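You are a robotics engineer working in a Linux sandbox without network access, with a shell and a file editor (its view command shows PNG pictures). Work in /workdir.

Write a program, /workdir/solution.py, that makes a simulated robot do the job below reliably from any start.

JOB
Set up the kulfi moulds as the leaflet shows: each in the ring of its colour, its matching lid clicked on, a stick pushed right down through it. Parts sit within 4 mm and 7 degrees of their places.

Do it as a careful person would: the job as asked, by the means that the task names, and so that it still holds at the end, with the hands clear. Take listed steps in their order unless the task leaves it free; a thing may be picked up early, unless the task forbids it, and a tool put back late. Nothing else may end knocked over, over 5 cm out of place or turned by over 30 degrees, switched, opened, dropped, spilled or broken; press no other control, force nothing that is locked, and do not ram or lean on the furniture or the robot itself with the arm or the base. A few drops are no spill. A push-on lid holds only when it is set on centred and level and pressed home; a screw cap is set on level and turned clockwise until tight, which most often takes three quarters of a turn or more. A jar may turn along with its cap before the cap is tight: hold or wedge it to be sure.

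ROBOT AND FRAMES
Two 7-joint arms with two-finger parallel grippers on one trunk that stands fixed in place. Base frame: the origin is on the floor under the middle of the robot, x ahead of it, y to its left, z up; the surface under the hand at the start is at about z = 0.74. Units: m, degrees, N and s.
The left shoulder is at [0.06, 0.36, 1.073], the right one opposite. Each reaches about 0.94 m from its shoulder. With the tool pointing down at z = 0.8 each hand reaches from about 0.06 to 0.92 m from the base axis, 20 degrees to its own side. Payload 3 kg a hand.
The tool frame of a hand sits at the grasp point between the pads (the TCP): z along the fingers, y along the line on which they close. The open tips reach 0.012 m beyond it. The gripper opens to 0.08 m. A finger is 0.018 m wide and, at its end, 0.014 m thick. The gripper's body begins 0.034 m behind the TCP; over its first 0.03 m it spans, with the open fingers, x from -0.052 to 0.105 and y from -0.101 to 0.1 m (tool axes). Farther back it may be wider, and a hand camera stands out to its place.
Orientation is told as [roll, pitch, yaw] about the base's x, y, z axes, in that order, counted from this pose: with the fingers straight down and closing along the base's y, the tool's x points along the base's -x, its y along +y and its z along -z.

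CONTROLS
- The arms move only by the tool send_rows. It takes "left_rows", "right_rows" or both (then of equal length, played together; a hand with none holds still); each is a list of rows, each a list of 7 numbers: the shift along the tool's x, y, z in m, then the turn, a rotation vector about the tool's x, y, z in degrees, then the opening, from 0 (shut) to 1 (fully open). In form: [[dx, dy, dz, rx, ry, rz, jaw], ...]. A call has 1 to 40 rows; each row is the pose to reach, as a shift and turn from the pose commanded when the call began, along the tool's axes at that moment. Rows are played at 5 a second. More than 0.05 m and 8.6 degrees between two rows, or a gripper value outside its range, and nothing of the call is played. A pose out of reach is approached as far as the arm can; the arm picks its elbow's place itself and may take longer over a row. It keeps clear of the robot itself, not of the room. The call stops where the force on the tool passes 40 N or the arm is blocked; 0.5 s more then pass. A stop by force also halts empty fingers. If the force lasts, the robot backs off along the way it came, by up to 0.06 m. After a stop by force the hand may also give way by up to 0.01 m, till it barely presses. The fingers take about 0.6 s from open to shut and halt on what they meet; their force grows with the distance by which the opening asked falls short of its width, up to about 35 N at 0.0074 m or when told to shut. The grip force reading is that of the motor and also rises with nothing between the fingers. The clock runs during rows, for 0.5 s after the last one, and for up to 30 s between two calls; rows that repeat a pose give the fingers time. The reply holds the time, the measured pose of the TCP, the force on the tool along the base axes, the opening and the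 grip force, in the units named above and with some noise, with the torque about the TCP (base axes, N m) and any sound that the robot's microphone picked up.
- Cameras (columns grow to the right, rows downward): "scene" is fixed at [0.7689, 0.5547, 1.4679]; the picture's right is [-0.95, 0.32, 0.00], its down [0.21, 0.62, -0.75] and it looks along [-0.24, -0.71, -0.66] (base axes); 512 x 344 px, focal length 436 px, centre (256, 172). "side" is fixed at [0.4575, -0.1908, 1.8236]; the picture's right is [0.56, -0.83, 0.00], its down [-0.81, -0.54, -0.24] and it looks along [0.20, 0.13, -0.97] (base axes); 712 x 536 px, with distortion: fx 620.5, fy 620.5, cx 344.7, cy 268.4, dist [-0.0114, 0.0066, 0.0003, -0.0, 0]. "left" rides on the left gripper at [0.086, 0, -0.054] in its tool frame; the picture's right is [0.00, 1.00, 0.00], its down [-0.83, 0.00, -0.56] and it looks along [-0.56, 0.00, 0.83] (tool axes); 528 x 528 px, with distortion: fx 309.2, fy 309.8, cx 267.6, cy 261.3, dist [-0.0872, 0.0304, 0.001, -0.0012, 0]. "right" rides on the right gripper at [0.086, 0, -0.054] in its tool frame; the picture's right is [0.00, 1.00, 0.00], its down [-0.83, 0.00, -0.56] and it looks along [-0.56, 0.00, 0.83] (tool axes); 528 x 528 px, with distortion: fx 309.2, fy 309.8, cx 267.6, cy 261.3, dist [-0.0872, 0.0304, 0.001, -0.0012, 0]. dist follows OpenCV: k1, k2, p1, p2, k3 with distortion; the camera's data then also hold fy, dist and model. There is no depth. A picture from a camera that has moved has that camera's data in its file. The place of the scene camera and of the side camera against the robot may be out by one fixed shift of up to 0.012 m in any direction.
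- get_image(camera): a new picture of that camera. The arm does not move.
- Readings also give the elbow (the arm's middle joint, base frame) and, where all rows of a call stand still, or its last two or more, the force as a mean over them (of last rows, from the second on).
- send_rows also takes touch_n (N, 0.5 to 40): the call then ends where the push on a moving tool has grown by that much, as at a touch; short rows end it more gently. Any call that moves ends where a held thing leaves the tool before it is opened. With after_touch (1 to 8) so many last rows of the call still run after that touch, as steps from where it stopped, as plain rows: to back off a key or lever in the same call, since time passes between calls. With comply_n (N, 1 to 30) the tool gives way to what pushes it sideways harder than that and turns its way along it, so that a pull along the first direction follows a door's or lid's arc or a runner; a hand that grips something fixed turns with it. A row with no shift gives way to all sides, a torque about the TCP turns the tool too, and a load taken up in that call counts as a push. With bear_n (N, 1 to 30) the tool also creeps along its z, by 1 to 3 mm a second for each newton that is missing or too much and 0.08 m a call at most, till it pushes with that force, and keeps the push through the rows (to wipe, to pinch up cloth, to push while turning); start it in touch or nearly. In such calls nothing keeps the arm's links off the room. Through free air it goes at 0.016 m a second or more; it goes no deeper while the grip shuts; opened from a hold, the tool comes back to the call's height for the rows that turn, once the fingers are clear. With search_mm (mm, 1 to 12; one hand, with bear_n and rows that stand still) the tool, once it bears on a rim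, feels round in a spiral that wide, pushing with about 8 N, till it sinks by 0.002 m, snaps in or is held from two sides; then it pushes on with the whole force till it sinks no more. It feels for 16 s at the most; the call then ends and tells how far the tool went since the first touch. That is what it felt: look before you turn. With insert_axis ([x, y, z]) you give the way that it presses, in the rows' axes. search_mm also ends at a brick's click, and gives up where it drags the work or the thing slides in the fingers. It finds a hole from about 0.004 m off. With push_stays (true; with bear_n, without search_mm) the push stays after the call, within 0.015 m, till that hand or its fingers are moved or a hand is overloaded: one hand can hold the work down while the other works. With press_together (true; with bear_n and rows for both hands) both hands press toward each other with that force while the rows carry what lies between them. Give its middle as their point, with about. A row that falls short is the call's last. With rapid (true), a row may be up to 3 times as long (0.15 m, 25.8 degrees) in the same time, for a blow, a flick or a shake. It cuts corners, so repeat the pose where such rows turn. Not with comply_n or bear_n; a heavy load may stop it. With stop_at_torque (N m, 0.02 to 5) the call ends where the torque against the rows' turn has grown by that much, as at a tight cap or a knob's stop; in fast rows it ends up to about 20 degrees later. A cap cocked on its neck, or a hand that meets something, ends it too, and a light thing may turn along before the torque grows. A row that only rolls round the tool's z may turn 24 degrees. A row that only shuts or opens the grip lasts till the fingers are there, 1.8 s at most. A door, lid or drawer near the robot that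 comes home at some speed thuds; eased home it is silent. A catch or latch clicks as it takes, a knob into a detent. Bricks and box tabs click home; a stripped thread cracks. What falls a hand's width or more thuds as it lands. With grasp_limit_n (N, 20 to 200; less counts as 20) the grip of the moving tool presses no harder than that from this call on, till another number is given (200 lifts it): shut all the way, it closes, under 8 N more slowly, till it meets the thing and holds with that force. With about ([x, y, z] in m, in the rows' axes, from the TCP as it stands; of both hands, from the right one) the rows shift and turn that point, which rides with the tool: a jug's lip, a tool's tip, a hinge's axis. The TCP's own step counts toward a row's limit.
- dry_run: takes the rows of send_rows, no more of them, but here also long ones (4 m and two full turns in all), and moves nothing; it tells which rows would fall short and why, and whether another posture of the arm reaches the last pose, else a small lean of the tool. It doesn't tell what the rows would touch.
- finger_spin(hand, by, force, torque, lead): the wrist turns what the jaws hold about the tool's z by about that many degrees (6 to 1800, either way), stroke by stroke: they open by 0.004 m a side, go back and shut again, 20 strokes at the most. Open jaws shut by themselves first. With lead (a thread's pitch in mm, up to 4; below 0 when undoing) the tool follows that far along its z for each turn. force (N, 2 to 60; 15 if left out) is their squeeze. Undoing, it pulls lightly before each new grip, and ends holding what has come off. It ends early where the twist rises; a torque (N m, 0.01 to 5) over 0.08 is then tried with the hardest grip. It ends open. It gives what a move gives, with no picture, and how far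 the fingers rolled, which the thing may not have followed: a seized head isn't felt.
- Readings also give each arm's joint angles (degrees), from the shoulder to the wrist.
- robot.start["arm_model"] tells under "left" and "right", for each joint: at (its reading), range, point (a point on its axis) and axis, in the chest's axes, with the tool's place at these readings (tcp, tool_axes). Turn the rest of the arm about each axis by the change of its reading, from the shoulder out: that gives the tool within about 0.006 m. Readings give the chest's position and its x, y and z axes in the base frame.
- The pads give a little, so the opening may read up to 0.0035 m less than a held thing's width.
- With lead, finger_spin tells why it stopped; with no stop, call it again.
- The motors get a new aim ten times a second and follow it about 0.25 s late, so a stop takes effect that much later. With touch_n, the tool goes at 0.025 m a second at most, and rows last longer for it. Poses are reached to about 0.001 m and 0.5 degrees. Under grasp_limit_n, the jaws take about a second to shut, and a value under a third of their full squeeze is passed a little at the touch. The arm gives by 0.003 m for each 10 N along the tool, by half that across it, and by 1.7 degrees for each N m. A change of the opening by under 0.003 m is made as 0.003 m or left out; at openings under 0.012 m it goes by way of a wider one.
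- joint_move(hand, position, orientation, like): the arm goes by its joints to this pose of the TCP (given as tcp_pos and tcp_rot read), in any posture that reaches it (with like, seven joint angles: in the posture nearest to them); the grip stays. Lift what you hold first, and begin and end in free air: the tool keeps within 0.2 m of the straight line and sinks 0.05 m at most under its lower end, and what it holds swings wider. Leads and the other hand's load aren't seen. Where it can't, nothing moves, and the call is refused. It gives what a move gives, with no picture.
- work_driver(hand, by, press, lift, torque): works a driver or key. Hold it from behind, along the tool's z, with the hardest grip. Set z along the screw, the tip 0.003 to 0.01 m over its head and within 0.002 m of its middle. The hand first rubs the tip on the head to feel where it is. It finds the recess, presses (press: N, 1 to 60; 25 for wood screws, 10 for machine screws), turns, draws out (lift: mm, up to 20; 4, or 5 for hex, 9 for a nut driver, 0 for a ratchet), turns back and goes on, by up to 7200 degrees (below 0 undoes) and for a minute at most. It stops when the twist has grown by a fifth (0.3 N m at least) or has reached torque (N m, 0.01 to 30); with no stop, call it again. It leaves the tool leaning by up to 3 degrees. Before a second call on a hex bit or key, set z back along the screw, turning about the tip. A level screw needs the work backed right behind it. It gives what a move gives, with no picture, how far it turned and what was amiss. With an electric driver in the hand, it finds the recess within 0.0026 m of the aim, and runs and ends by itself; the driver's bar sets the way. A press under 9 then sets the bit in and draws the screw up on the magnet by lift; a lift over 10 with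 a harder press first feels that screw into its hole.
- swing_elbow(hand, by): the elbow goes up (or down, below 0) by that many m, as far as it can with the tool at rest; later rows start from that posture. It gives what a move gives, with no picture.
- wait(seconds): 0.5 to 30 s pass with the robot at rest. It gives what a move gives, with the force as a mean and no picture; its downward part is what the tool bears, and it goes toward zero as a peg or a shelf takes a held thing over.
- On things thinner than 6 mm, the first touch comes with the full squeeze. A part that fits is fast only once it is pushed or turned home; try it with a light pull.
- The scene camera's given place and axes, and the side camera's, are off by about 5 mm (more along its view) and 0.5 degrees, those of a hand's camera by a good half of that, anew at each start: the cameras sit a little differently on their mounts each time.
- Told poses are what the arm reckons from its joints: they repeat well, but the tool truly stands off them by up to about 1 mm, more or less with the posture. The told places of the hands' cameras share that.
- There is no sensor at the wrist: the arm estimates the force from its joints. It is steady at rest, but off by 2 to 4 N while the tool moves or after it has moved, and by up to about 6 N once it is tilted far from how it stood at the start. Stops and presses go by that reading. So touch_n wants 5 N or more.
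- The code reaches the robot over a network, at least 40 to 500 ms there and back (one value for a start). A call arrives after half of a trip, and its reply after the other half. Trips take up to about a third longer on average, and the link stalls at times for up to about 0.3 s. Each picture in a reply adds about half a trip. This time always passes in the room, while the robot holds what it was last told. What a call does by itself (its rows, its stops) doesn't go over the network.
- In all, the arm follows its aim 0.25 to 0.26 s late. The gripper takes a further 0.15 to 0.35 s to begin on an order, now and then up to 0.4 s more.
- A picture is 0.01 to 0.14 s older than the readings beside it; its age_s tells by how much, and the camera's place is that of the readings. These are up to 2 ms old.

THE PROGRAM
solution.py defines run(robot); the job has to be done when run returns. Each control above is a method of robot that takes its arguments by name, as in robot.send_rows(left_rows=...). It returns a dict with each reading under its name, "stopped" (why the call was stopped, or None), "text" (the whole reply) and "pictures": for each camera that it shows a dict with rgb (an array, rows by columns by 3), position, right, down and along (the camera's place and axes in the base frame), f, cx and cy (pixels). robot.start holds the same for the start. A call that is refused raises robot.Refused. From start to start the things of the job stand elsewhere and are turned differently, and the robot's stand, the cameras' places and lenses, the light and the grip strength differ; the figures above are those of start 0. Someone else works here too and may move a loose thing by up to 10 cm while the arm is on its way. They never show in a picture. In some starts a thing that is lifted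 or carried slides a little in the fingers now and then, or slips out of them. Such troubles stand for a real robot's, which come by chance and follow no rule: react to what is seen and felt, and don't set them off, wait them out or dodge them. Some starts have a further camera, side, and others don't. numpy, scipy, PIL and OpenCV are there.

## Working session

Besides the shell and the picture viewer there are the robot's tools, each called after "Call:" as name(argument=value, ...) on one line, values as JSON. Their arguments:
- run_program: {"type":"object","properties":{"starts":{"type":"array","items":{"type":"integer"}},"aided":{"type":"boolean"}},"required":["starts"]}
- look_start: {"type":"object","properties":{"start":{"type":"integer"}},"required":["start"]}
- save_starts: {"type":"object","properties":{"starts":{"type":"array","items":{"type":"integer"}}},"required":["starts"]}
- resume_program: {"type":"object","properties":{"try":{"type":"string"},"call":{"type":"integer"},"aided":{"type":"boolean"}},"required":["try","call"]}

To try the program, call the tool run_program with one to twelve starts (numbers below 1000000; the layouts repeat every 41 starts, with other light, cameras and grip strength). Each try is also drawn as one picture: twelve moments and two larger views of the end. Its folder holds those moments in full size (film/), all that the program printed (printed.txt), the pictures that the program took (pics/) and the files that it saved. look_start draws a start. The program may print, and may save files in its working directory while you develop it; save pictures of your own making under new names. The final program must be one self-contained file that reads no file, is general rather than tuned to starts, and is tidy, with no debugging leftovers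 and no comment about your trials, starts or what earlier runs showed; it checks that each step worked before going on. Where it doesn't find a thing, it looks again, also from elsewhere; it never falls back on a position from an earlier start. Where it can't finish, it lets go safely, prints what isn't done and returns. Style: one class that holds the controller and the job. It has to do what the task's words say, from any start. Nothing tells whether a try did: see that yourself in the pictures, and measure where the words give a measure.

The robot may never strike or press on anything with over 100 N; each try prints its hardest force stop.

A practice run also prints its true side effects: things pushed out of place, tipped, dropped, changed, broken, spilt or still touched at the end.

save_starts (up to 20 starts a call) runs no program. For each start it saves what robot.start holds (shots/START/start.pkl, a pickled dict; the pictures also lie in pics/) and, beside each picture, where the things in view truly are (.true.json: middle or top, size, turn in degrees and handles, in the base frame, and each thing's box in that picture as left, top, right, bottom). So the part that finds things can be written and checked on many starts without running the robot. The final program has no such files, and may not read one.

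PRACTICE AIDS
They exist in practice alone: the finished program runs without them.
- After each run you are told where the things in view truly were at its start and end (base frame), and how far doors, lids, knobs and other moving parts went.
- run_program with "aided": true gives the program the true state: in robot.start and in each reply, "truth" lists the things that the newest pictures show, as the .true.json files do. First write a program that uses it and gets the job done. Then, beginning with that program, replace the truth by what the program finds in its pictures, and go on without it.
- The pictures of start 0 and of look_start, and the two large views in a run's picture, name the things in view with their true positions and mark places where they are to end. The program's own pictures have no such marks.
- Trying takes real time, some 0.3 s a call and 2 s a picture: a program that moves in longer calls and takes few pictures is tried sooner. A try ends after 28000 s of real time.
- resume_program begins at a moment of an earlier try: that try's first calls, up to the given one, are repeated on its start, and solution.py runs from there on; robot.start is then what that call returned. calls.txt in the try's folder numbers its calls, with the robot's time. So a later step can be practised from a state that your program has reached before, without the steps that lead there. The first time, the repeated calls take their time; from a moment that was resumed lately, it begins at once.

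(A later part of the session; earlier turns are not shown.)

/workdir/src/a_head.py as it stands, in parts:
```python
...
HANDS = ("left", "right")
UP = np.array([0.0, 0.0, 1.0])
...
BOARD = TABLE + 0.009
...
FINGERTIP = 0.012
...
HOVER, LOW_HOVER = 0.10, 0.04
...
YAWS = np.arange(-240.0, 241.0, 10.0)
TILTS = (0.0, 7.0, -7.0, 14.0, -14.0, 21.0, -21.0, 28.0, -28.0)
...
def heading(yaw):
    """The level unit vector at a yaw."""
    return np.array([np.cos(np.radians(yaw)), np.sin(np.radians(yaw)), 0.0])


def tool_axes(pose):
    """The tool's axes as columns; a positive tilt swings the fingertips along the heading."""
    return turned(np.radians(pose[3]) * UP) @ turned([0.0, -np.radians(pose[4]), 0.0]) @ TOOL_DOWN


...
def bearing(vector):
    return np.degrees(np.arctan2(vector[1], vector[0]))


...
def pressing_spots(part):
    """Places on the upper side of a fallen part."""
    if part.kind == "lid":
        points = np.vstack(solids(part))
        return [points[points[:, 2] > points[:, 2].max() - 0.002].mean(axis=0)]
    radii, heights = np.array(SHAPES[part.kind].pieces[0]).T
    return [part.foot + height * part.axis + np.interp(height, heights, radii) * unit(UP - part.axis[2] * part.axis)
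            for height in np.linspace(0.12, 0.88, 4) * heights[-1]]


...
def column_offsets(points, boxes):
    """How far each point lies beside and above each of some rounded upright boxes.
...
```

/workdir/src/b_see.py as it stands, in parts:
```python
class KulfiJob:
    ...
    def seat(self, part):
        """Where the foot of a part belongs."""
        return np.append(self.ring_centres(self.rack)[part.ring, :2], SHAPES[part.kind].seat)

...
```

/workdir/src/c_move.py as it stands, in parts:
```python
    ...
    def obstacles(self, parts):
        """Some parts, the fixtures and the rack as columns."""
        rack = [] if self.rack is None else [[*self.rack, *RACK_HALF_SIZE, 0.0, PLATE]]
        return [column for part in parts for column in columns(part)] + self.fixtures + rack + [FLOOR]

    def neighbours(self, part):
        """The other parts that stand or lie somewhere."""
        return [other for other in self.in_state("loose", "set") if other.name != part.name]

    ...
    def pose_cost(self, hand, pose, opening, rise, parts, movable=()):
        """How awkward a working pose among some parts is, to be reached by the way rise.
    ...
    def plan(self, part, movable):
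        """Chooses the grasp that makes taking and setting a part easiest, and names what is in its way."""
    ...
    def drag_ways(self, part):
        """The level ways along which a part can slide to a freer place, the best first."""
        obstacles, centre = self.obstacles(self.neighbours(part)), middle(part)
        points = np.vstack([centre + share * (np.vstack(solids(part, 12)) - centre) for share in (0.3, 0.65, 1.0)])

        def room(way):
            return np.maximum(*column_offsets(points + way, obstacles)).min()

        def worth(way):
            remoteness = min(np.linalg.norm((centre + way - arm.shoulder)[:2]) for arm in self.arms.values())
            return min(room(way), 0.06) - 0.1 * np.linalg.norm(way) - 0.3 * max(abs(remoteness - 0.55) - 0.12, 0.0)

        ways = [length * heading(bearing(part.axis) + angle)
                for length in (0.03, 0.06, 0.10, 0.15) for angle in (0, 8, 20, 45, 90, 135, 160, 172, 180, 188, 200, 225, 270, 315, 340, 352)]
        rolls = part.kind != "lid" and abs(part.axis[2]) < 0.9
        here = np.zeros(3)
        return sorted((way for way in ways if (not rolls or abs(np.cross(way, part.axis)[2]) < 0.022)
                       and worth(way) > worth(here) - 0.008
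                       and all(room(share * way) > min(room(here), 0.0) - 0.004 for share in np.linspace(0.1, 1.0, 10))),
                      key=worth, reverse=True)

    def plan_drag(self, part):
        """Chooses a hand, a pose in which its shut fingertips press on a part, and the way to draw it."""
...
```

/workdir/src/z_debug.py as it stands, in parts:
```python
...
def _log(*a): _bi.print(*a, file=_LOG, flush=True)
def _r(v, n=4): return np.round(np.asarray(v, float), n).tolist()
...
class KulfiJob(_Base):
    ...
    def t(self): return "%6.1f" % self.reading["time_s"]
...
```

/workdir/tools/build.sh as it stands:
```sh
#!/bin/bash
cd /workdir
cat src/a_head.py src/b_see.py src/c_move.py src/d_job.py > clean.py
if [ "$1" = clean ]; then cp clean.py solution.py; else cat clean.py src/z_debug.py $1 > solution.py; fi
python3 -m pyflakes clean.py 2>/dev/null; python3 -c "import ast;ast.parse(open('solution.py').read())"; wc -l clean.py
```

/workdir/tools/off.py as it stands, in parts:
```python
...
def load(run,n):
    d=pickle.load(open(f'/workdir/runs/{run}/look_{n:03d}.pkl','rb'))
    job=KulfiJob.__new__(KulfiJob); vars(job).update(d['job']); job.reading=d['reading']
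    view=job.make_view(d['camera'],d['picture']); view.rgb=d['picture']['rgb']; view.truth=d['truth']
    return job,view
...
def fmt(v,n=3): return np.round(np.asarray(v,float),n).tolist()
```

```bash
cd /workdir; cat > tools/t_gap.py <<'E'
exec(open('/workdir/tools/off.py').read())
rng=np.random.default_rng(int(sys.argv[1]))
for trial in range(int(sys.argv[2])):
    run=['011_start10','011_start11','011_start12','011_start13','011_start18'][trial%5]
    job,v=load(run,11)
    for p in job.parts:
        if p.kind!='stick': p.foot,p.axis,p.state=job.seat(p),UP,'set'
    sticks=[p for p in job.parts if p.kind=='stick']; k=rng.integers(6); part=sticks[k]
    for p in sticks[:k]: p.foot,p.axis,p.state=job.seat(p),UP,'set'
    while True:
        c=np.array([*job.rack[:2],BOARD+0.0025])+heading(job.rack[2])*rng.uniform(0.07,0.14)+heading(job.rack[2]+90)*rng.uniform(-0.12,0.12)
        ax=heading(rng.uniform(0,360)); part.foot,part.axis=c-0.0625*ax,ax
        pts=np.linspace(part.foot,part.foot+0.125*ax,20)
        if np.maximum(*column_offsets(pts,job.obstacles([]))).min()>0.0025: break
    out=[]
    for stage in (0,1):
        for i in range(4):
            g=job.plan(part,[])
            if g: out.append('grasp %s tilt %.0f pitch %.0f'%(g.hand,g.tilt,g.pitch)); break
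            d=job.plan_drag(part)
            if d is None: out.append('stuck'); break
            part.foot=part.foot+d[2]; out.append('drag %s tilt %.0f'%(fmt(d[2][:2],2),d[1][4]))
        if g: break
        for p in sticks[k+1:]: p.foot,p.axis,p.state=job.seat(p),UP,'set'
    print(run,k,fmt((c[:2]-job.rack[:2])@np.array([heading(job.rack[2]),heading(job.rack[2]+90)])[:,:2].T),'%.0f'%((bearing(ax)-job.rack[2])%180),out,flush=True)
E
python3 tools/t_gap.py 0 20 > view/a.txt & python3 tools/t_gap.py 1 20 > view/b.txt; wait; cat view/a.txt view/b.txt
```

```text
011_start10 5 [0.127, -0.119] 129 ['grasp right tilt -14 pitch 76']
011_start11 3 [0.097, -0.088] 80 ['grasp right tilt 14 pitch 104']
011_start12 5 [0.097, 0.094] 82 ['grasp left tilt 7 pitch 97']
011_start13 3 [0.114, -0.1] 120 ['grasp right tilt 7 pitch 97']
011_start18 2 [0.084, 0.106] 131 ['grasp left tilt 14 pitch 104']
011_start10 4 [0.105, 0.007] 103 ['drag [-0.0, -0.03] tilt 7', 'drag [0.01, -0.15] tilt 7', 'grasp right tilt 0 pitch 90']
011_start11 0 [0.104, -0.064] 109 ['drag [0.03, -0.15] tilt 0', 'grasp right tilt 0 pitch 90']
011_start12 2 [0.12, -0.116] 93 ['grasp right tilt 7 pitch 97']
011_start13 0 [0.087, 0.093] 81 ['grasp left tilt 7 pitch 97']
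011_start18 3 [0.128, -0.118] 131 ['grasp right tilt -7 pitch 83']
011_start10 0 [0.104, 0.114] 99 ['grasp left tilt 7 pitch 97']
011_start11 0 [0.11, -0.118] 98 ['grasp right tilt 7 pitch 97']
011_start12 4 [0.105, 0.059] 64 ['stuck', 'stuck']
011_start13 5 [0.097, -0.105] 81 ['grasp right tilt 7 pitch 97']
011_start18 1 [0.093, 0.119] 101 ['grasp left tilt 7 pitch 97']
011_start10 0 [0.111, -0.089] 82 ['grasp right tilt 14 pitch 104']
011_start11 1 [0.109, -0.117] 77 ['grasp right tilt 7 pitch 97']
011_start12 1 [0.103, 0.078] 65 ['drag [0.01, 0.03] tilt -7', 'grasp left tilt 0 pitch 90']
011_start13 3 [0.128, -0.077] 89 ['stuck', 'stuck']
011_start18 5 [0.111, 0.11] 78 ['grasp left tilt 0 pitch 90']
011_start10 2 [0.088, 0.06] 101 ['stuck', 'stuck']
011_start11 3 [0.121, 0.01] 100 ['stuck', 'drag [-0.03, 0.15] tilt 7', 'grasp left tilt 0 pitch 90']
011_start12 4 [0.126, 0.111] 54 ['drag [0.07, 0.13] tilt 28', 'grasp left tilt 14 pitch 104']
011_start13 0 [0.116, -0.061] 97 ['drag [-0.0, -0.15] tilt 0', 'grasp right tilt 0 pitch 90']
011_start18 5 [0.111, 0.082] 81 ['drag [0.0, 0.15] tilt 0', 'grasp left tilt 0 pitch 90']
011_start10 1 [0.105, 0.068] 106 ['drag [-0.04, 0.14] tilt 28', 'grasp left tilt 0 pitch 90']
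011_start11 5 [0.098, 0.106] 72 ['grasp left tilt 0 pitch 90']
011_start12 4 [0.106, -0.085] 78 ['grasp right tilt 14 pitch 104']
011_start13 5 [0.079, -0.109] 63 ['grasp right tilt 14 pitch 104']
011_start18 1 [0.102, 0.092] 114 ['grasp left tilt 14 pitch 104']
011_start10 3 [0.075, -0.107] 76 ['grasp right tilt 7 pitch 97']
011_start11 0 [0.122, -0.09] 110 ['grasp right tilt 14 pitch 104']
011_start12 2 [0.104, 0.01] 77 ['stuck', 'stuck']
011_start13 4 [0.105, -0.111] 120 ['grasp right tilt 0 pitch 90']
011_start18 3 [0.095, 0.107] 112 ['grasp left tilt 14 pitch 104']
011_start10 0 [0.097, 0.027] 90 ['stuck', 'drag [0.0, 0.03] tilt 21', 'drag [-0.02, 0.15] tilt 14', 'grasp left tilt 0 pitch 90']
011_start11 3 [0.115, -0.053] 76 ['drag [-0.04, -0.15] tilt 14', 'grasp right tilt 0 pitch 90']
011_start12 0 [0.109, 0.089] 71 ['grasp left tilt 7 pitch 97']
011_start13 0 [0.11, -0.088] 78 ['grasp right tilt 14 pitch 104']
011_start18 0 [0.121, 0.073] 98 ['drag [-0.04, 0.14] tilt 28', 'grasp left tilt 0 pitch 90']
```

```bash
cd /workdir; cat > tools/t_gap2.py <<'E'
exec(open('/workdir/tools/off.py').read())
for run,k,c,a in [('011_start12',4,(0.105,0.059),64),('011_start13',3,(0.128,-0.077),89),('011_start10',2,(0.088,0.06),101),('011_start12',2,(0.104,0.01),77)]:
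    job,v=load(run,11)
    sticks=[p for p in job.parts if p.kind=='stick']; part=sticks[k]
    for p in job.parts: p.foot,p.axis,p.state=job.seat(p),UP,'set'
    cc=np.array([*job.rack[:2],BOARD+0.0025])+heading(job.rack[2])*c[0]+heading(job.rack[2]+90)*c[1]; ax=heading(job.rack[2]+a)
    part.foot,part.axis,part.state=cc-0.0625*ax,ax,'loose'
    parts, starts = job.neighbours(part), []
    for hand, spot, yaw, tilt in itertools.product(HANDS, pressing_spots(part), YAWS, TILTS):
            pose = np.array([*spot, yaw, tilt])
            pose[:3] += 0.009 * abs(np.sin(np.radians(tilt))) * UP - FINGERTIP * tool_axes(pose)[:, 2]
            cost = job.pose_cost(hand, pose, 0.0, LOW_HOVER * UP, parts)[0] + abs(tilt) / 8.0
            if cost < np.inf: starts.append((cost, hand, pose))
    print(run,fmt(job.rack),'holder',fmt(job.fixtures[0]),len(starts),[(h,fmt(p)) for c,h,p in starts[:3]],[fmt(w[:2]) for w in job.drag_ways(part)])
E
python3 tools/t_gap2.py
```

```text
011_start12 [0.665, -0.06, 0.033] holder [0.815, -0.059, 0.064, 0.014, 0.12, 0.0, 0.774] 0 [] [[0.046, 0.143], [0.006, 0.06], [0.031, 0.095], [0.019, 0.057], [-0.034, -0.05], [0.003, 0.03], [-0.026, -0.054], [-0.019, -0.057], [-0.022, -0.021], [-0.017, -0.025], [-0.013, -0.027], [-0.009, -0.029], [-0.006, -0.06], [-0.01, 0.028], [-0.003, -0.03], [0.026, 0.054], [0.009, 0.029], [0.01, -0.028], [0.013, 0.027], [0.066, 0.135], [0.017, 0.025], [0.034, 0.05], [0.022, 0.021]]
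011_start13 [0.667, -0.011, -0.019] holder [0.815, -0.009, 0.194, 0.014, 0.12, 0.0, 0.774] 0 [] [[-0.024, -0.148], [-0.003, -0.15], [0.018, -0.149], [-0.022, -0.056], [-0.022, -0.021], [-0.021, 0.022], [-0.016, -0.099], [-0.011, -0.028], [-0.02, 0.057], [-0.009, -0.059], [-0.01, 0.028], [-0.018, 0.149], [-0.005, -0.03], [-0.002, -0.1], [-0.001, -0.06], [-0.001, -0.03], [-0.004, 0.03], [-0.007, 0.06], [-0.012, 0.099], [0.004, -0.03], [0.007, -0.06], [0.01, -0.028], [0.001, 0.03], [0.012, -0.099]]
011_start10 [0.666, -0.06, -0.22] holder [0.814, -0.06, -0.296, 0.014, 0.12, 0.0, 0.774] 0 [] [[-0.007, 0.15], [-0.028, 0.147], [-0.048, 0.142], [-0.005, 0.1], [0.01, 0.059], [-0.003, 0.06], [0.005, 0.03], [-0.019, 0.098], [-0.011, 0.059], [0.011, -0.059], [0.015, -0.026], [-0.001, 0.03], [0.017, 0.025], [0.01, -0.028], [-0.032, 0.095], [0.007, -0.15], [-0.006, 0.029], [0.019, -0.098], [-0.031, 0.052], [0.005, -0.1], [0.019, -0.057], [0.006, -0.029], [-0.019, 0.057], [0.003, -0.06], [-0.01, 0.028], [-0.025, 0.017], [-0.017, -0.025], [0.001, -0.03], [0.028, -0.147], [-0.015, 0.026], [-0.01, -0.059], [-0.005, -0.03]]
011_start12 [0.665, -0.06, 0.033] holder [0.815, -0.059, 0.064, 0.014, 0.12, 0.0, 0.774] 1 [('right', [0.762, -0.097, 0.768, 160.0, 14.0])] [[-0.013, -0.149], [-0.009, -0.1], [-0.034, -0.146], [-0.003, -0.03], [-0.054, -0.14], [-0.005, -0.06], [0.013, 0.149], [-0.022, -0.097], [-0.007, -0.029], [0.004, -0.03], [-0.036, -0.093], [-0.011, -0.028], [-0.033, -0.05], [-0.013, -0.058], [-0.004, 0.03]]
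```

```bash
cd /workdir; python3 - <<'E'
def sub(f,a,b,n=1):
    s=open(f).read(); assert s.count(a)>=1,(f,a); open(f,'w').write(s.replace(a,b,n))
sub('src/c_move.py','''        for hand, spot, yaw, tilt in itertools.product(HANDS, pressing_spots(part), YAWS, TILTS):
            pose = np.array([*spot, yaw, tilt])
            pose[:3] += 0.009 * abs(np.sin(np.radians(tilt))) * UP - FINGERTIP * tool_axes(pose)[:, 2]
''','''        for hand, spot, yaw, tilt in itertools.product(HANDS, pressing_spots(part), YAWS, np.arange(-42.0, 43.0, 7.0)):
            pose = np.array([*spot, yaw, tilt])
            pose[:3] -= tool_axes(pose) @ [np.clip(tilt / 2000.0, -0.007, 0.007), 0.0, FINGERTIP]
''')
sub('src/c_move.py','''        ways = [length * heading(bearing(part.axis) + angle)
                for length in (0.03, 0.06, 0.10, 0.15) for angle in (0, 8, 20, 45, 90, 135, 160, 172, 180, 188, 200, 225, 270, 315, 340, 352)]
''','''        ways = [length * heading(bearing(part.axis) + angle) for angle in (0, 8, -8, 20, -20, 45, -45, 90)
                for length in (0.03, -0.03, 0.06, -0.06, 0.10, -0.10, 0.15, -0.15)]
''')
sub('src/a_head.py','np.linspace(0.12, 0.88, 4)','np.linspace(0.08, 0.92, 4)')
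E
tools/build.sh; python3 tools/t_gap.py 0 20 > view/a.txt & python3 tools/t_gap.py 1 20 > view/b.txt; wait; cat view/a.txt view/b.txt | grep "drag\|stuck"
```

```text
1657 clean.py
011_start10 4 [0.105, 0.007] 103 ['drag [-0.0, -0.03] tilt 7', 'drag [0.01, -0.15] tilt 14', 'grasp right tilt 0 pitch 90']
011_start11 0 [0.104, -0.064] 109 ['drag [0.03, -0.15] tilt 0', 'grasp right tilt 0 pitch 90']
011_start12 4 [0.105, 0.059] 64 ['stuck', 'stuck']
011_start12 1 [0.103, 0.078] 65 ['drag [0.01, 0.06] tilt 0', 'grasp left tilt 7 pitch 97']
011_start13 3 [0.128, -0.077] 89 ['drag [-0.02, -0.15] tilt -7', 'grasp right tilt 0 pitch 90']
011_start10 2 [0.088, 0.06] 101 ['stuck', 'stuck']
011_start11 3 [0.121, 0.01] 100 ['stuck', 'drag [-0.03, 0.15] tilt 14', 'grasp left tilt 0 pitch 90']
011_start12 4 [0.126, 0.111] 54 ['drag [0.07, 0.13] tilt 42', 'grasp left tilt 14 pitch 104']
011_start13 0 [0.116, -0.061] 97 ['drag [-0.0, -0.15] tilt 0', 'grasp right tilt 0 pitch 90']
011_start18 5 [0.111, 0.082] 81 ['drag [0.0, 0.15] tilt -7', 'grasp left tilt 0 pitch 90']
011_start10 1 [0.105, 0.068] 106 ['drag [-0.04, 0.14] tilt 42', 'grasp left tilt 0 pitch 90']
011_start12 2 [0.104, 0.01] 77 ['stuck', 'stuck']
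011_start10 0 [0.097, 0.027] 90 ['stuck', 'drag [-0.0, 0.15] tilt 42', 'grasp left tilt 0 pitch 90']
011_start11 3 [0.115, -0.053] 76 ['drag [-0.04, -0.15] tilt 21', 'grasp right tilt 0 pitch 90']
011_start18 0 [0.121, 0.073] 98 ['drag [-0.04, 0.14] tilt 42', 'grasp left tilt 0 pitch 90']
```

```bash
cd /workdir; sed -i 's/YAWS, np.arange(-42.0, 43.0, 7.0)):/YAWS, TILTS):/' src/c_move.py
cat > src/y_inject.py <<'E'


# ======================================================================= practice: own drops
_Logged = KulfiJob
class KulfiJob(_Logged):
    P = {"mould": 0.35, "lid": 0.35, "stick": 0.3}
    _rng = None; _left = None
    def grip(self, part, grasp):
        super().grip(part, grasp)
        cls = KulfiJob
        if cls._rng is None: cls._rng = np.random.default_rng(int(abs(self.robot.start["left_tcp_pos"][0]) * 1e4) + SEED)
        first = part.name not in self._drops; self._drops[part.name] = 1
        cls._left = cls._rng.uniform(0.012, 0.17) + (0.05 if part.kind == "stick" else 0) if first and cls._rng.random() < self.P[part.kind] else None
    def send(self, hand, rows, **options):
        cls, arm = KulfiJob, self.arms[hand]
        if arm.held and cls._left is not None and "touch_n" not in options:
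            rows = np.array(rows, float)
            path = np.cumsum(np.linalg.norm(np.diff(np.vstack([np.zeros(3), rows[:, :3]]), axis=0), axis=1))
            if path[-1] > cls._left:
                k = int(np.argmax(path > cls._left)); cls._left = None
                wide = min(1.0, (self.reading[hand + "_grip_width"] + 0.012) / 0.08)
                out = [[*map(float, row), 0.0 if i < k - 1 else wide] for i, row in enumerate(rows[:k + 2])]
                out += out[-1:] * 3
                self.reading = self.robot.send_rows(**{hand + "_rows": out})
                _log(self.t(), "DROPPED", arm.held.name, _r(self.pose(hand)))
                return super().send(hand, np.zeros((5, 6)))
            cls._left -= path[-1]
        return super().send(hand, rows, **options)
SEED = 0
E
tools/build.sh src/y_inject.py
cat > tools/summ.sh <<'E'
#!/bin/bash
for d in /workdir/runs/$1; do echo "== $(basename $d)"; grep "SETBACK\|SEARCHED\|DRAG\|HANDOVER\|ASIDE\|END\|CRASH\|PRESS_HOME\|BASE\|NONE" $d/log.txt | sed "s/ring's //; s/slipped out of the fingers/slipped/" | cut -c1-${2:-150}; done
E
chmod +x tools/summ.sh
```

```text
1657 clean.py
```

Call:
run_program(starts=[22,23,24,25], aided=true)

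```text
start 22: the program ran to its end; ended at 3464 s after 1584 calls; force stops 0; side effects: none; picture: runs/012_start22/film.png
truly, at the start (base frame, m): red mould middle [0.735, 0.219, 0.786], turned -151.0 degrees; bamboo stick middle [0.765, 0.14, 0.812], turned -90.0 degrees; yellow mould middle [0.542, 0.274, 0.786], turned -30.0 degrees; bamboo stick middle [0.765, 0.1, 0.812], turned -90.0 degrees; green mould middle [0.701, 0.385, 0.786], turned 170.0 degrees; bamboo stick middle [0.765, 0.06, 0.812], turned -90.0 degrees; blue mould middle [0.78, 0.314, 0.786], turned -82.0 degrees; bamboo stick middle [0.765, 0.02, 0.812], turned -90.0 degrees; pink mould middle [0.546, 0.385, 0.786], turned -61.0 degrees; bamboo stick middle [0.765, -0.02, 0.812], turned -90.0 degrees; purple mould middle [0.627, 0.257, 0.786], turned -167.0 degrees; bamboo stick middle [0.765, -0.06, 0.812], turned -90.0 degrees; red mould lid middle [0.566, -0.24, 0.761], turned -90.0 degrees; yellow mould lid middle [0.786, -0.151, 0.761], turned -155.0 degrees; green mould lid middle [0.653, -0.162, 0.761], turned 145.0 degrees; blue mould lid middle [0.548, -0.162, 0.761], turned 109.0 degrees
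truly, at the end (base frame, m): red mould middle [0.65, 0.107, 0.792], turned -165.0 degrees; bamboo stick middle [0.696, 0.17, 0.751], turned -113.0 degrees; yellow mould middle [0.65, 0.041, 0.795], turned -59.0 degrees; bamboo stick middle [0.583, 0.04, 0.82], turned -77.0 degrees; green mould middle [0.65, -0.027, 0.792], turned 134.0 degrees; bamboo stick middle [0.583, -0.029, 0.82], turned -76.0 degrees; blue mould middle [0.582, 0.108, 0.792], turned -114.0 degrees; bamboo stick middle [0.649, 0.107, 0.82], turned 14.0 degrees; pink mould middle [0.583, 0.04, 0.792], turned -100.0 degrees; bamboo stick middle [0.649, 0.035, 0.822], turned -98.0 degrees; purple mould middle [0.583, -0.028, 0.792], turned 169.0 degrees; bamboo stick middle [0.65, -0.027, 0.82], turned -103.0 degrees; red mould lid middle [0.65, 0.107, 0.834], turned -62.0 degrees; yellow mould lid middle [0.648, 0.033, 0.835], turned -100.0 degrees; green mould lid middle [0.65, -0.027, 0.834], turned -139.0 degrees; blue mould lid middle [0.582, 0.108, 0.834], turned 118.0 degrees
Setback: the pink ring's mould slipped out of the fingers
Setback: the blue ring's mould slipped out of the fingers
Setback: the green ring's lid slipped out of the fingers
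Setback: the red ring's stick slipped out of the fingers
Setback: the red ring's stick is not surely home
Setback: the blue ring's stick slipped out of the fingers
Setback: the hand met something on its way to the blue ring's stick
Setback: the hand met something on its way to the blue ring's stick
Setback: the hand met something on its way to the blue ring's stick
Setback: the hand met something on its way to the blue ring's stick
Setback: the hand met something on its way to the blue ring's stick
Setback: the hand met something on its way to the blue ring's stick
Setback: the hand met something on its way to the blue ring's stick
Setback: the hand met something on its way to the blue ring's stick
Setback: the fingers did not close on the blue ring's stick
Setback: the fingers did not close on the blue ring's stick
Setback: the yellow ring's mould was not found
Setback: the yellow ring's mould was not found
Setback: the blue ring's stick was not found
Setback: no hand can get at the blue ring's stick
Setback: the yellow ring's mould was not found
Setback: the yellow ring's mould was not found
Setback: the yellow ring's lid was not found
Setback: the blue ring's stick was not found
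Setback: the hand met something on its way to the yellow ring's lid
Setback: the hand met something on its way to the yellow ring's lid
Not done: yellow ring's mould, yellow ring's lid, yellow ring's stick, blue ring's stick

start 23: the program ran to its end; ended at 806 s after 507 calls; force stops 0; side effects: none; picture: runs/012_start23/film.png
truly, at the start (base frame, m): red mould middle [0.784, 0.165, 0.786], turned 47.0 degrees; bamboo stick middle [0.815, 0.09, 0.812], turned -90.0 degrees; yellow mould middle [0.624, 0.204, 0.786], turned 147.0 degrees; bamboo stick middle [0.815, 0.05, 0.812], turned -90.0 degrees; green mould middle [0.747, 0.337, 0.786], turned 93.0 degrees; bamboo stick middle [0.815, 0.01, 0.812], turned -90.0 degrees; blue mould middle [0.87, 0.278, 0.786], turned -39.0 degrees; bamboo stick middle [0.815, -0.03, 0.812], turned -90.0 degrees; pink mould middle [0.592, 0.294, 0.786], turned -66.0 degrees; bamboo stick middle [0.815, -0.07, 0.812], turned -90.0 degrees; purple mould middle [0.698, 0.137, 0.786], turned -174.0 degrees; bamboo stick middle [0.815, -0.11, 0.812], turned -90.0 degrees; red mould lid middle [0.577, -0.276, 0.761], turned 38.0 degrees; yellow mould lid middle [0.824, -0.19, 0.761], turned 3.0 degrees; green mould lid middle [0.681, -0.17, 0.761], turned -92.0 degrees; blue mould lid middle [0.616, -0.2, 0.761], turned -90.0 degrees
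truly, at the end (base frame, m): red mould middle [0.7, 0.058, 0.792], turned 26.0 degrees; bamboo stick middle [0.632, 0.058, 0.82], turned -102.0 degrees; yellow mould middle [0.7, -0.009, 0.792], turned 126.0 degrees; bamboo stick middle [0.749, 0.031, 0.793], turned -35.0 degrees; green mould middle [0.7, -0.078, 0.792], turned 64.0 degrees; bamboo stick middle [0.633, -0.077, 0.82], turned -114.0 degrees; blue mould middle [0.632, 0.058, 0.792], turned -69.0 degrees; bamboo stick middle [0.753, 0.017, 0.788], turned -92.0 degrees; pink mould middle [0.632, -0.01, 0.792], turned -97.0 degrees; bamboo stick middle [0.782, 0.004, 0.751], turned 16.0 degrees; purple mould middle [0.633, -0.077, 0.792], turned -135.0 degrees; bamboo stick middle [0.7, -0.078, 0.82], turned -102.0 degrees; red mould lid middle [0.7, 0.058, 0.834], turned 65.0 degrees; yellow mould lid middle [0.7, -0.009, 0.834], turned 4.0 degrees; green mould lid middle [0.7, -0.078, 0.834], turned -141.0 degrees; blue mould lid middle [0.632, 0.058, 0.834], turned -90.0 degrees
Setback: the red ring's mould slipped out of the fingers
Setback: the green ring's lid slipped out of the fingers
Setback: the yellow ring's stick slipped out of the fingers
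Setback: no hand can get at the yellow ring's stick
Setback: the red ring's stick slipped out of the fingers
Setback: no hand can get at the red ring's stick
Setback: the purple ring's stick slipped out of the fingers
Setback: no hand can get at the yellow ring's stick
Setback: no hand can get at the red ring's stick
Setback: the pink ring's stick slipped out of the fingers
Setback: no hand can get at the pink ring's stick
Setback: no hand can get at the yellow ring's stick
Setback: no hand can get at the red ring's stick
Setback: no hand can get at the pink ring's stick
Setback: no hand can get at the yellow ring's stick
Setback: no hand can get at the red ring's stick
Setback: no hand can get at the pink ring's stick
Setback: no hand can get at the yellow ring's stick
Setback: no hand can get at the red ring's stick
Setback: no hand can get at the pink ring's stick
Not done: yellow ring's stick, red ring's stick, pink ring's stick

start 24: the program ran to its end; ended at 1335 s after 737 calls; force stops 0; side effects: none; picture: runs/012_start24/film.png
truly, at the start (base frame, m): red mould middle [0.85, 0.033, 0.786], turned -48.0 degrees; bamboo stick middle [0.815, -0.06, 0.812], turned -90.0 degrees; yellow mould middle [0.584, 0.06, 0.786], turned 3.0 degrees; bamboo stick middle [0.815, -0.1, 0.812], turned -90.0 degrees; green mould middle [0.752, 0.177, 0.786], turned 60.0 degrees; bamboo stick middle [0.815, -0.14, 0.812], turned -90.0 degrees; blue mould middle [0.826, 0.165, 0.786], turned 41.0 degrees; bamboo stick middle [0.815, -0.18, 0.812], turned -90.0 degrees; pink mould middle [0.6, 0.158, 0.786], turned 77.0 degrees; bamboo stick middle [0.815, -0.22, 0.812], turned -90.0 degrees; purple mould middle [0.731, 0.001, 0.786],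 turned 157.0 degrees; bamboo stick middle [0.815, -0.26, 0.812], turned -90.0 degrees; red mould lid middle [0.616, -0.44, 0.761], turned -90.0 degrees; yellow mould lid middle [0.806, -0.333, 0.761], turned 34.0 degrees; green mould lid middle [0.693, -0.336, 0.761], turned -106.0 degrees; blue mould lid middle [0.616, -0.35, 0.761], turned -90.0 degrees
truly, at the end (base frame, m): red mould middle [0.7, -0.091, 0.792], turned -48.0 degrees; bamboo stick middle [0.632, -0.092, 0.82], turned -95.0 degrees; yellow mould middle [0.701, -0.159, 0.792], turned -175.0 degrees; bamboo stick middle [0.632, -0.16, 0.82], turned -94.0 degrees; green mould middle [0.7, -0.228, 0.792], turned -159.0 degrees; bamboo stick middle [0.632, -0.227, 0.82], turned -115.0 degrees; blue mould middle [0.632, -0.092, 0.792], turned 175.0 degrees; bamboo stick middle [0.7, -0.091, 0.82], turned -113.0 degrees; pink mould middle [0.632, -0.16, 0.792], turned 56.0 degrees; bamboo stick middle [0.701, -0.159, 0.82], turned -121.0 degrees; purple mould middle [0.632, -0.227, 0.792], turned -145.0 degrees; bamboo stick middle [0.7, -0.228, 0.82], turned -122.0 degrees; red mould lid middle [0.7, -0.091, 0.834], turned -39.0 degrees; yellow mould lid middle [0.701, -0.159, 0.834], turned 28.0 degrees; green mould lid middle [0.7, -0.228, 0.834], turned -147.0 degrees; blue mould lid middle [0.632, -0.092, 0.834], turned -90.0 degrees
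Setback: the green ring's mould slipped out of the fingers
Setback: the yellow ring's mould slipped out of the fingers
Setback: the purple ring's mould slipped out of the fingers
Setback: the blue ring's mould slipped out of the fingers
Setback: the yellow ring's stick slipped out of the fingers
Setback: the yellow ring's stick was not found
Setback: the pink ring's stick slipped out of the fingers
All six moulds are set up.

start 25: the program ran to its end; ended at 1010 s after 611 calls; force stops 0; side effects: none; picture: runs/012_start25/film.png
truly, at the start (base frame, m): red mould middle [0.782, 0.179, 0.786], turned 43.0 degrees; bamboo stick middle [0.815, 0.09, 0.812], turned -90.0 degrees; yellow mould middle [0.633, 0.208, 0.786], turned -104.0 degrees; bamboo stick middle [0.815, 0.05, 0.812], turned -90.0 degrees; green mould middle [0.701, 0.297, 0.786], turned 156.0 degrees; bamboo stick middle [0.815, 0.01, 0.812], turned -90.0 degrees; blue mould middle [0.806, 0.318, 0.786], turned -178.0 degrees; bamboo stick middle [0.815, -0.03, 0.812], turned -90.0 degrees; pink mould middle [0.575, 0.286, 0.786], turned -171.0 degrees; bamboo stick middle [0.815, -0.07, 0.812], turned -90.0 degrees; purple mould middle [0.706, 0.18, 0.786], turned -90.0 degrees; bamboo stick middle [0.815, -0.11, 0.812], turned -90.0 degrees; red mould lid middle [0.616, -0.29, 0.761], turned -90.0 degrees; yellow mould lid middle [0.796, -0.2, 0.761], turned -90.0 degrees; green mould lid middle [0.717, -0.17, 0.761], turned -156.0 degrees; blue mould lid middle [0.616, -0.2, 0.761], turned -90.0 degrees
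truly, at the end (base frame, m): red mould middle [0.7, 0.058, 0.792], turned 143.0 degrees; bamboo stick middle [0.633, 0.057, 0.82], turned -102.0 degrees; yellow mould middle [0.701, -0.009, 0.792], turned -122.0 degrees; bamboo stick middle [0.632, -0.01, 0.82], turned -76.0 degrees; green mould middle [0.701, -0.077, 0.792], turned 127.0 degrees; bamboo stick middle [0.632, -0.077, 0.82], turned -104.0 degrees; blue mould middle [0.633, 0.057, 0.792], turned 15.0 degrees; bamboo stick middle [0.7, 0.058, 0.82], turned -95.0 degrees; pink mould middle [0.632, -0.01, 0.792], turned 158.0 degrees; bamboo stick middle [0.701, -0.009, 0.82], turned -94.0 degrees; purple mould middle [0.632, -0.077, 0.792], turned -117.0 degrees; bamboo stick middle [0.701, -0.077, 0.82], turned -102.0 degrees; red mould lid middle [0.7, 0.058, 0.834], turned 13.0 degrees; yellow mould lid middle [0.701, -0.009, 0.834], turned -120.0 degrees; green mould lid middle [0.701, -0.077, 0.834], turned 153.0 degrees; blue mould lid middle [0.633, 0.057, 0.834], turned -90.0 degrees
Setback: the yellow ring's mould slipped out of the fingers
Setback: the red ring's mould could not be made out in the other hand
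Setback: the red ring's mould could not be made out in the fingers
Setback: the red ring's mould could not be made out in the fingers
Setback: the red ring's mould could not be made out in the fingers
Setback: the blue ring's mould slipped out of the fingers
Setback: the arm fell short
Setback: the arm fell short
Setback: the arm fell short
Setback: the red ring's lid slipped out of the fingers
Setback: the purple ring's lid slipped out of the fingers
Setback: the blue ring's lid slipped out of the fingers
All six moulds are set up.
```

```bash
cd /workdir; tools/summ.sh '012_start22' 170 | head -70; grep -h PARKED runs/012*/log.txt | awk 'NR%6==0' | head -20 | cut -c1-200
```

```text
== 012_start22
SEARCHED yellow mould loose [0.5396, 0.2734, 0.7868] lean 5 az -2 err [-2.4, -0.6, 0.8] true tilt 0 78s
 292.8 SETBACK the pink mould slipped
SEARCHED pink mould loose [0.5463, 0.3858, 0.7869] lean 0 az -2 err [0.3, -0.2, 0.9] true tilt 0 12s
 362.4 SETBACK the blue mould slipped
SEARCHED blue mould loose [0.782, 0.3121, 0.786] lean 0 az -63 err [0.0, -0.9, -0.0] true tilt 0 12s
 435.4 SETBACK the green lid slipped
SEARCHED green lid loose [0.6531, -0.1617, 0.7623] lean 0 az 114 err [1.1, 0.3, 1.3] true tilt 0 12s
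 812.2 SETBACK the red stick slipped
SEARCHED red stick loose [0.7049, 0.0684, 0.7877] lean 54 az 164 err [0.9, 0.4, 0.7] true tilt 55 11s
PLAN red stick left BASE depth 0.07 yaw -166 tilt 14 pitch 64   1.0s
HANDOVER
 907.4 SETBACK the red stick is not surely home
PRESS_HOME red stick loose [0.6507, 0.1087, 0.8172] lean 1 az -123 err [2.7, 73.7, -4.8] true tilt 13
1044.7 SETBACK the blue stick slipped
SEARCHED blue stick loose [0.6921, 0.1624, 0.7435] lean 90 az -27 err [0.1, -1.6, -7.5] true tilt 90 11s
PLAN blue stick left BASE depth 0.04 yaw -187 tilt 14 pitch 104 rev  0.8s
1070.0 SETBACK the hand met something on its way to the blue stick
PLAN blue stick left BASE depth 0.04 yaw -186 tilt 7 pitch 96   0.9s
1083.8 SETBACK the hand met something on its way to the blue stick
PLAN blue stick left BASE depth 0.04 yaw -188 tilt 7 pitch 97   0.9s
1097.9 SETBACK the hand met something on its way to the blue stick
PLAN blue stick left BASE depth 0.04 yaw -187 tilt 7 pitch 98   0.8s
1111.9 SETBACK the hand met something on its way to the blue stick
PLAN blue stick left BASE depth 0.04 yaw -187 tilt 7 pitch 98   0.9s
1125.7 SETBACK the hand met something on its way to the blue stick
PLAN blue stick left BASE depth 0.04 yaw -187 tilt 7 pitch 98   1.0s
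SEARCHED blue stick loose [0.692, 0.1613, 0.7431] lean 89 az 153 err [-0.0, -2.7, -7.9] true tilt 90 13s
PLAN blue stick left BASE depth 0.04 yaw -187 tilt 14 pitch 103   0.8s
1167.7 SETBACK the hand met something on its way to the blue stick
PLAN blue stick left BASE depth 0.04 yaw -177 tilt 14 pitch 103   0.8s
1181.6 SETBACK the hand met something on its way to the blue stick
PLAN blue stick left BASE depth 0.04 yaw -186 tilt 7 pitch 97   1.3s
1196.1 SETBACK the hand met something on its way to the blue stick
PLAN blue stick left BASE depth 0.04 yaw -187 tilt 7 pitch 97   0.8s
SEARCHED blue stick loose [0.6927, 0.1618, 0.7531] lean 89 az 153 err [1.7, -0.2, 2.1] true tilt 90 13s
PLAN blue stick left BASE depth 0.04 yaw -187 tilt 14 pitch 103   0.8s
SEARCHED blue stick loose [0.6924, 0.1619, 0.7525] lean 89 az 153 err [1.4, -0.1, 1.5] true tilt 90 13s
PLAN blue stick left BASE depth 0.04 yaw -187 tilt 14 pitch 103   0.8s
1274.2 SETBACK the fingers did not close on the blue stick
PLAN blue stick left BASE depth 0.04 yaw -186 tilt 14 pitch 103   0.8s
SEARCHED blue stick loose [0.6977, 0.1595, 0.7525] lean 89 az 154 err [5.7, -2.5, 1.5] true tilt 90 13s
PLAN blue stick left BASE depth 0.04 yaw -186 tilt 7 pitch 96   0.7s
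SEARCHED blue stick loose [0.6927, 0.1618, 0.7521] lean 90 az 154 err [0.7, -0.2, 1.1] true tilt 90 13s
PLAN blue stick left BASE depth 0.04 yaw -186 tilt 14 pitch 104   0.8s
SEARCHED blue stick loose [0.6927, 0.1619, 0.7535] lean 91 az -26 err [0.7, -0.1, 2.5] true tilt 90 20s
PLAN blue stick left BASE depth 0.04 yaw -186 tilt 14 pitch 103 rev  0.9s
SEARCHED blue stick loose [0.6927, 0.1619, 0.7529] lean 91 az -26 err [0.7, -0.1, 1.9] true tilt 90 13s
PLAN blue stick left BASE depth 0.04 yaw -186 tilt 14 pitch 103 rev  0.8s
1414.8 SETBACK the fingers did not close on the blue stick
PLAN blue stick left BASE depth 0.04 yaw -186 tilt 14 pitch 103   0.8s
SEARCHED blue stick loose [0.697, 0.1692, 0.753] lean 89 az 157 err [1.0, -0.8, 2.0] true tilt 90 12s
PLAN blue stick left BASE depth 0.055 yaw -183 tilt 14 pitch 103   0.7s
SEARCHED blue stick loose [0.6967, 0.1695, 0.7529] lean 89 az 157 err [0.7, -0.5, 1.9] true tilt 90 13s
PLAN blue stick left BASE depth 0.04 yaw -183 tilt 7 pitch 96   0.8s
SEARCHED blue stick loose [0.6969, 0.1696, 0.7524] lean 91 az -23 err [0.9, -0.4, 1.4] true tilt 90 14s
PLAN blue stick left BASE depth 0.055 yaw -183 tilt 14 pitch 103 rev  0.8s
SEARCHED blue stick loose [0.6969, 0.1694, 0.7524] lean 90 az 157 err [0.9, -0.6, 1.4] true tilt 90 13s
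SEARCHED yellow mould lost [0.9014, -0.0417, 0.7914] lean 124 az -10 err [251.4, -82.7, -3.6] true tilt 13 208s
1738.7 SETBACK the yellow mould was not found
SEARCHED yellow mould lost [0.6412, 0.0451, 0.8048] lean 94 az 134 err [-8.8, 4.1, 9.8] true tilt 13 190s
1939.5 SETBACK the yellow mould was not found
SEARCHED yellow lid loose [0.6489, 0.0346, 0.8213] lean 171 az 67 err [0.9, 1.6, -13.7] true tilt 13 96s
SEARCHED yellow stick loose [0.6969, 0.1695, 0.7523] lean 89 az 157 err [0.9, -0.5, 1.3] true tilt 90 68s
SEARCHED blue stick lost [0.5787, -0.3176, 0.7447] lean 88 az -178 err [-4.3, -288.6, -75.3] true tilt 0 181s
2336.0 SETBACK the blue stick was not found
SEARCHED blue stick loose [0.6888, 0.0781, 0.7526] lean 84 az -87 err [39.8, -28.9, -67.4] true tilt 4 106s
PLAN blue stick NONE 1.4s
DRAG blue stick loose [0.6888, 0.0781, 0.7526] lean 84 az -87 err [39.8, -28.9, -67.4] true tilt 4 None 2.1s
2453.6 SETBACK no hand can get at the blue stick
 830.6 PARKED right [30.0, 51.0, 6.0, 60.0, -4.0, 69.0, 80.0] -> [-2.0, -35.0, -12.0, 155.0, -8.0, 60.0, -8.0] [0.3991, -0.4508, 1.0496, -0.0997, 0.2]  
1649.9 PARKED left [13.0, -3.0, -2.0, 144.0, -0.0, 39.0, -98.0] -> [-14.0, -34.0, -1.0, 154.0, -1.0, 60.0, -14.0] [0.4001, 0.4499, 1.0501, 0.0997, -0.2]  
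1834.8 PARKED left [-24.0, 24.0, 63.0, 124.0, -29.0, 48.0, -78.0] -> [-8.0, -34.0, -7.0, 154.0, -4.0, 60.0, -11.0] [0.3996, 0.4499, 1.0498, 0.2, -0.2]  
2202.6 PARKED left [-22.0, 15.0, 58.0, 122.0, -16.0, 51.0, -9.0] -> [-8.0, -34.0, -7.0, 155.0, -4.0, 60.0, -11.0] [0.3998, 0.4499, 1.0498, -0.2003, 0.1]  
2550.9 PARKED right [-5.0, 35.0, 23.0, 92.0, -16.0, 56.0, -90.0] -> [-25.0, -35.0, 10.0, 154.0, 6.0, 60.0, -20.0] [0.4, -0.4507, 1.0511, -0.0998, -0.1]  
2730.8 PARKED left [-16.0, 33.0, 27.0, 95.0, -18.0, 56.0, -88.0] -> [-33.0, -36.0, 18.0, 154.0, 12.0, 60.0, -25.0] [0.3997, 0.4501, 1.048, 0.3, -0.0]  
2916.7 PARKED right [-14.0, 36.0, 63.0, 112.0, -39.0, 56.0, -73.0] -> [-19.0, -34.0, 4.0, 155.0, 2.0, 60.0, -17.0] [0.3998, -0.4496, 1.0502, 0.0, 0.0]  
3082.3 PARKED left [-16.0, 42.0, 58.0, 93.0, -38.0, 66.0, 1.0] -> [-7.0, -34.0, -7.0, 155.0, -5.0, 60.0, -11.0] [0.3999, 0.4499, 1.0499, -0.1, 0.1]  
3433.8 PARKED right [18.0, 38.0, 19.0, 95.0, -15.0, 42.0, -178.0] -> [-11.0, -34.0, -4.0, 154.0, -2.0, 60.0, -13.0] [0.3998, -0.4504, 1.0503, -0.1, 0.0]  
 806.1 PARKED left [26.0, 38.0, 6.0, 83.0, -4.0, 60.0, 62.0] -> [-1.0, -34.0, -14.0, 154.0, -9.0, 60.0, -8.0] [0.4017, 0.4518, 1.0481, -0.3, -0.0]  
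 376.8 PARKED right [-82.0, 17.0, 113.0, 144.0, 54.0, 29.0, -106.0] -> [-1.0, -35.0, -13.0, 155.0, -9.0, 60.0, -8.0] [0.3996, -0.4501, 1.0501, 0.0998, 0.1]  
 905.5 PARKED left [-36.0, 26.0, 68.0, 118.0, -30.0, 56.0, -19.0] -> [-36.0, -36.0, 21.0, 154.0, 14.0, 61.0, -26.0] [0.3999, 0.4501, 1.0498, 0.1, -0.0]  
   2.5 PARKED left [10.0, -10.0, 6.0, 141.0, 2.0, 49.0, 15.0] -> [-3.0, -35.0, -11.0, 154.0, -7.0, 60.0, -9.0] [0.4, 0.4502, 1.0502, 0.1, 0.0]  
 448.1 PARKED left [-68.0, 56.0, 91.0, 147.0, -32.0, 19.0, -47.0] -> [-5.0, -35.0, -10.0, 155.0, -6.0, 60.0, -9.0] [0.3997, 0.4496, 1.0504, 0.2, 0.0]  
```

```bash
cd /workdir; L=runs/012_start22/log.txt; grep "SURVEY.*yellow" $L; awk '$1+0>826 && $1+0<925{f=1} $1+0>=925{f=0} f' $L | sed 's/ q \[[^]]*\]//' | cut -c1-200 | grep -v "send r" | head -90
```

```text
SURVEY yellow ring's mould lost None lean 0 az 0 
SURVEY yellow ring's lid loose [0.7883, -0.1496, 0.7617] lean 0 az 0 err [2.3, 1.4, 0.7] true tilt 0
SURVEY yellow ring's stick loose [0.7644, -0.0188, 0.8115] lean 0 az 154 err [-0.6, 1.2, -0.5] true tilt 1
 830.6 PARKED right [30.0, 51.0, 6.0, 60.0, -4.0, 69.0, 80.0] -> [-2.0, -35.0, -12.0, 155.0, -8.0, 60.0, -8.0] [0.3991, -0.4508, 1.0496, -0.0997, 0.2]  
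 835.0  send l 16 [0.6155, 0.1833, 0.9372] [-115.7, 9.9] F [0.3, 0.0, 0.4] w 0.0258 0.0    
 837.5  send l 8 [0.7105, 0.0668, 0.8872] [-166.1, 14.1] F [0.0, 0.3, -0.6] w 0.0258 0.0    
 837.5  look 118 left
SIGHT True support 0.83 red ring's stick loose [0.7029, 0.0675, 0.7862] lean 55 az 164 err [-1.1, -0.5, -0.8] true tilt 55
 840.4  send l 6 [0.709, 0.0661, 0.8261] [-166.0, 14.1] F [-1.2, 0.8, -0.5] w 0.0258 0.1    
 840.4  look 119 left
SIGHT True support 0.76 red ring's stick loose [0.7034, 0.0672, 0.7869] lean 55 az 163 err [-0.6, -0.8, -0.1] true tilt 55
 844.6  send l 13 [0.7085, 0.0655, 0.7842] [-166.0, 14.1] F [-0.7, -0.7, -1.1] w 0.0258 0.0  7.0  
 847.2  send l 5 [0.7085, 0.0655, 0.7845] [-166.0, 13.5] F [0.1, 0.4, -0.9] w 0.0049 33.9    
 849.6  send l 7 [0.7091, 0.0651, 0.8245] [-166.0, 14.0] F [-0.9, 0.6, -0.3] w 0.0046 34.1 foot [0.7508, 0.0756, 0.7872]   
HANDOVER
 852.0  send l 6 [0.7083, 0.0655, 0.9444] [-166.0, 13.8] F [-1.2, 0.0, -1.1] w 0.0046 34.1 foot [0.7502, 0.0759, 0.9072]   
 855.4  send l 12 [0.4699, 0.0003, 0.9502] [-90.0, 42.9] F [-0.5, 0.7, -2.1] w 0.0046 33.9 foot [0.4699, 0.0199, 0.8967]   
 860.4  look 120 right
SIGHT True support 0.84 red ring's stick held [0.4704, 0.0008, 0.9553] lean 21 az -91 err [0.4, -1.2, -6.7] true tilt 14
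 863.3  look 121 right
SIGHT True support 0.84 red ring's stick held [0.4704, 0.0018, 0.956] lean 21 az -91 err [0.4, -0.2, -6.0] true tilt 14
 871.7  send l 3 [0.4702, 0.0002, 0.9502] [-90.1, 42.9] F [-0.5, 1.1, -2.4] w 0.0258 0.0    
 874.8  send l 11 [0.4697, 0.0544, 1.0083] [-90.1, 42.9] F [1.3, 0.9, -2.6] w 0.0258 0.1    
 878.6  send l 13 [0.4041, 0.4215, 1.0481] [-6.2, 2.9] F [-0.8, -1.3, -0.5] w 0.0258 0.0    
 879.9  send l 2 [0.4005, 0.4496, 1.0503] [0.0, 0.3] F [-1.4, 0.1, -0.8] w 0.0258 0.0    
 879.9 PARKED left [21.0, -6.0, 9.0, 141.0, 66.0, 42.0, -111.0] -> [-32.0, -36.0, 17.0, 154.0, 11.0, 60.0, -24.0] [0.4005, 0.4496, 1.0503, 0.0016, 0.3]  
 882.8  look 122 right
SWING -2.9
SWING -1.1
GRIP red ring's stick support 0.76 dfoot [-1.7, -0.5, -4.3] dpitch 0.0 lean 0.0 err [-4.6, -5.4, -0.4] true tilt 8
ENTRY red ring's stick True [0.6508, 0.1088, 0.8464] moved [0.5, -0.1, -0.0] support 0.79 err [0.9, -0.2, -0.3] true tilt 0
 885.2  look 123 right
SWING -0.8
SWING -1.0
GRIP red ring's stick support 0.67 dfoot [-1.4, -0.1, 1.2] dpitch -0.9 lean 0.9 err [-4.2, -5.0, -0.8] true tilt 8
 890.1  look 124 right
SWING 1.0
BORE red ring's stick False home 0.8655
 907.4 SETBACK the red ring's stick is not surely home
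PRESS_HOME red ring's stick loose [0.6507, 0.1087, 0.8172] lean 1 az -123 err [2.7, 73.7, -4.8] true tilt 13
BORE red ring's stick True home 0.8950
PLAN purple ring's stick left top depth 0.027 yaw -50 tilt 0 pitch -0   0.1s
```

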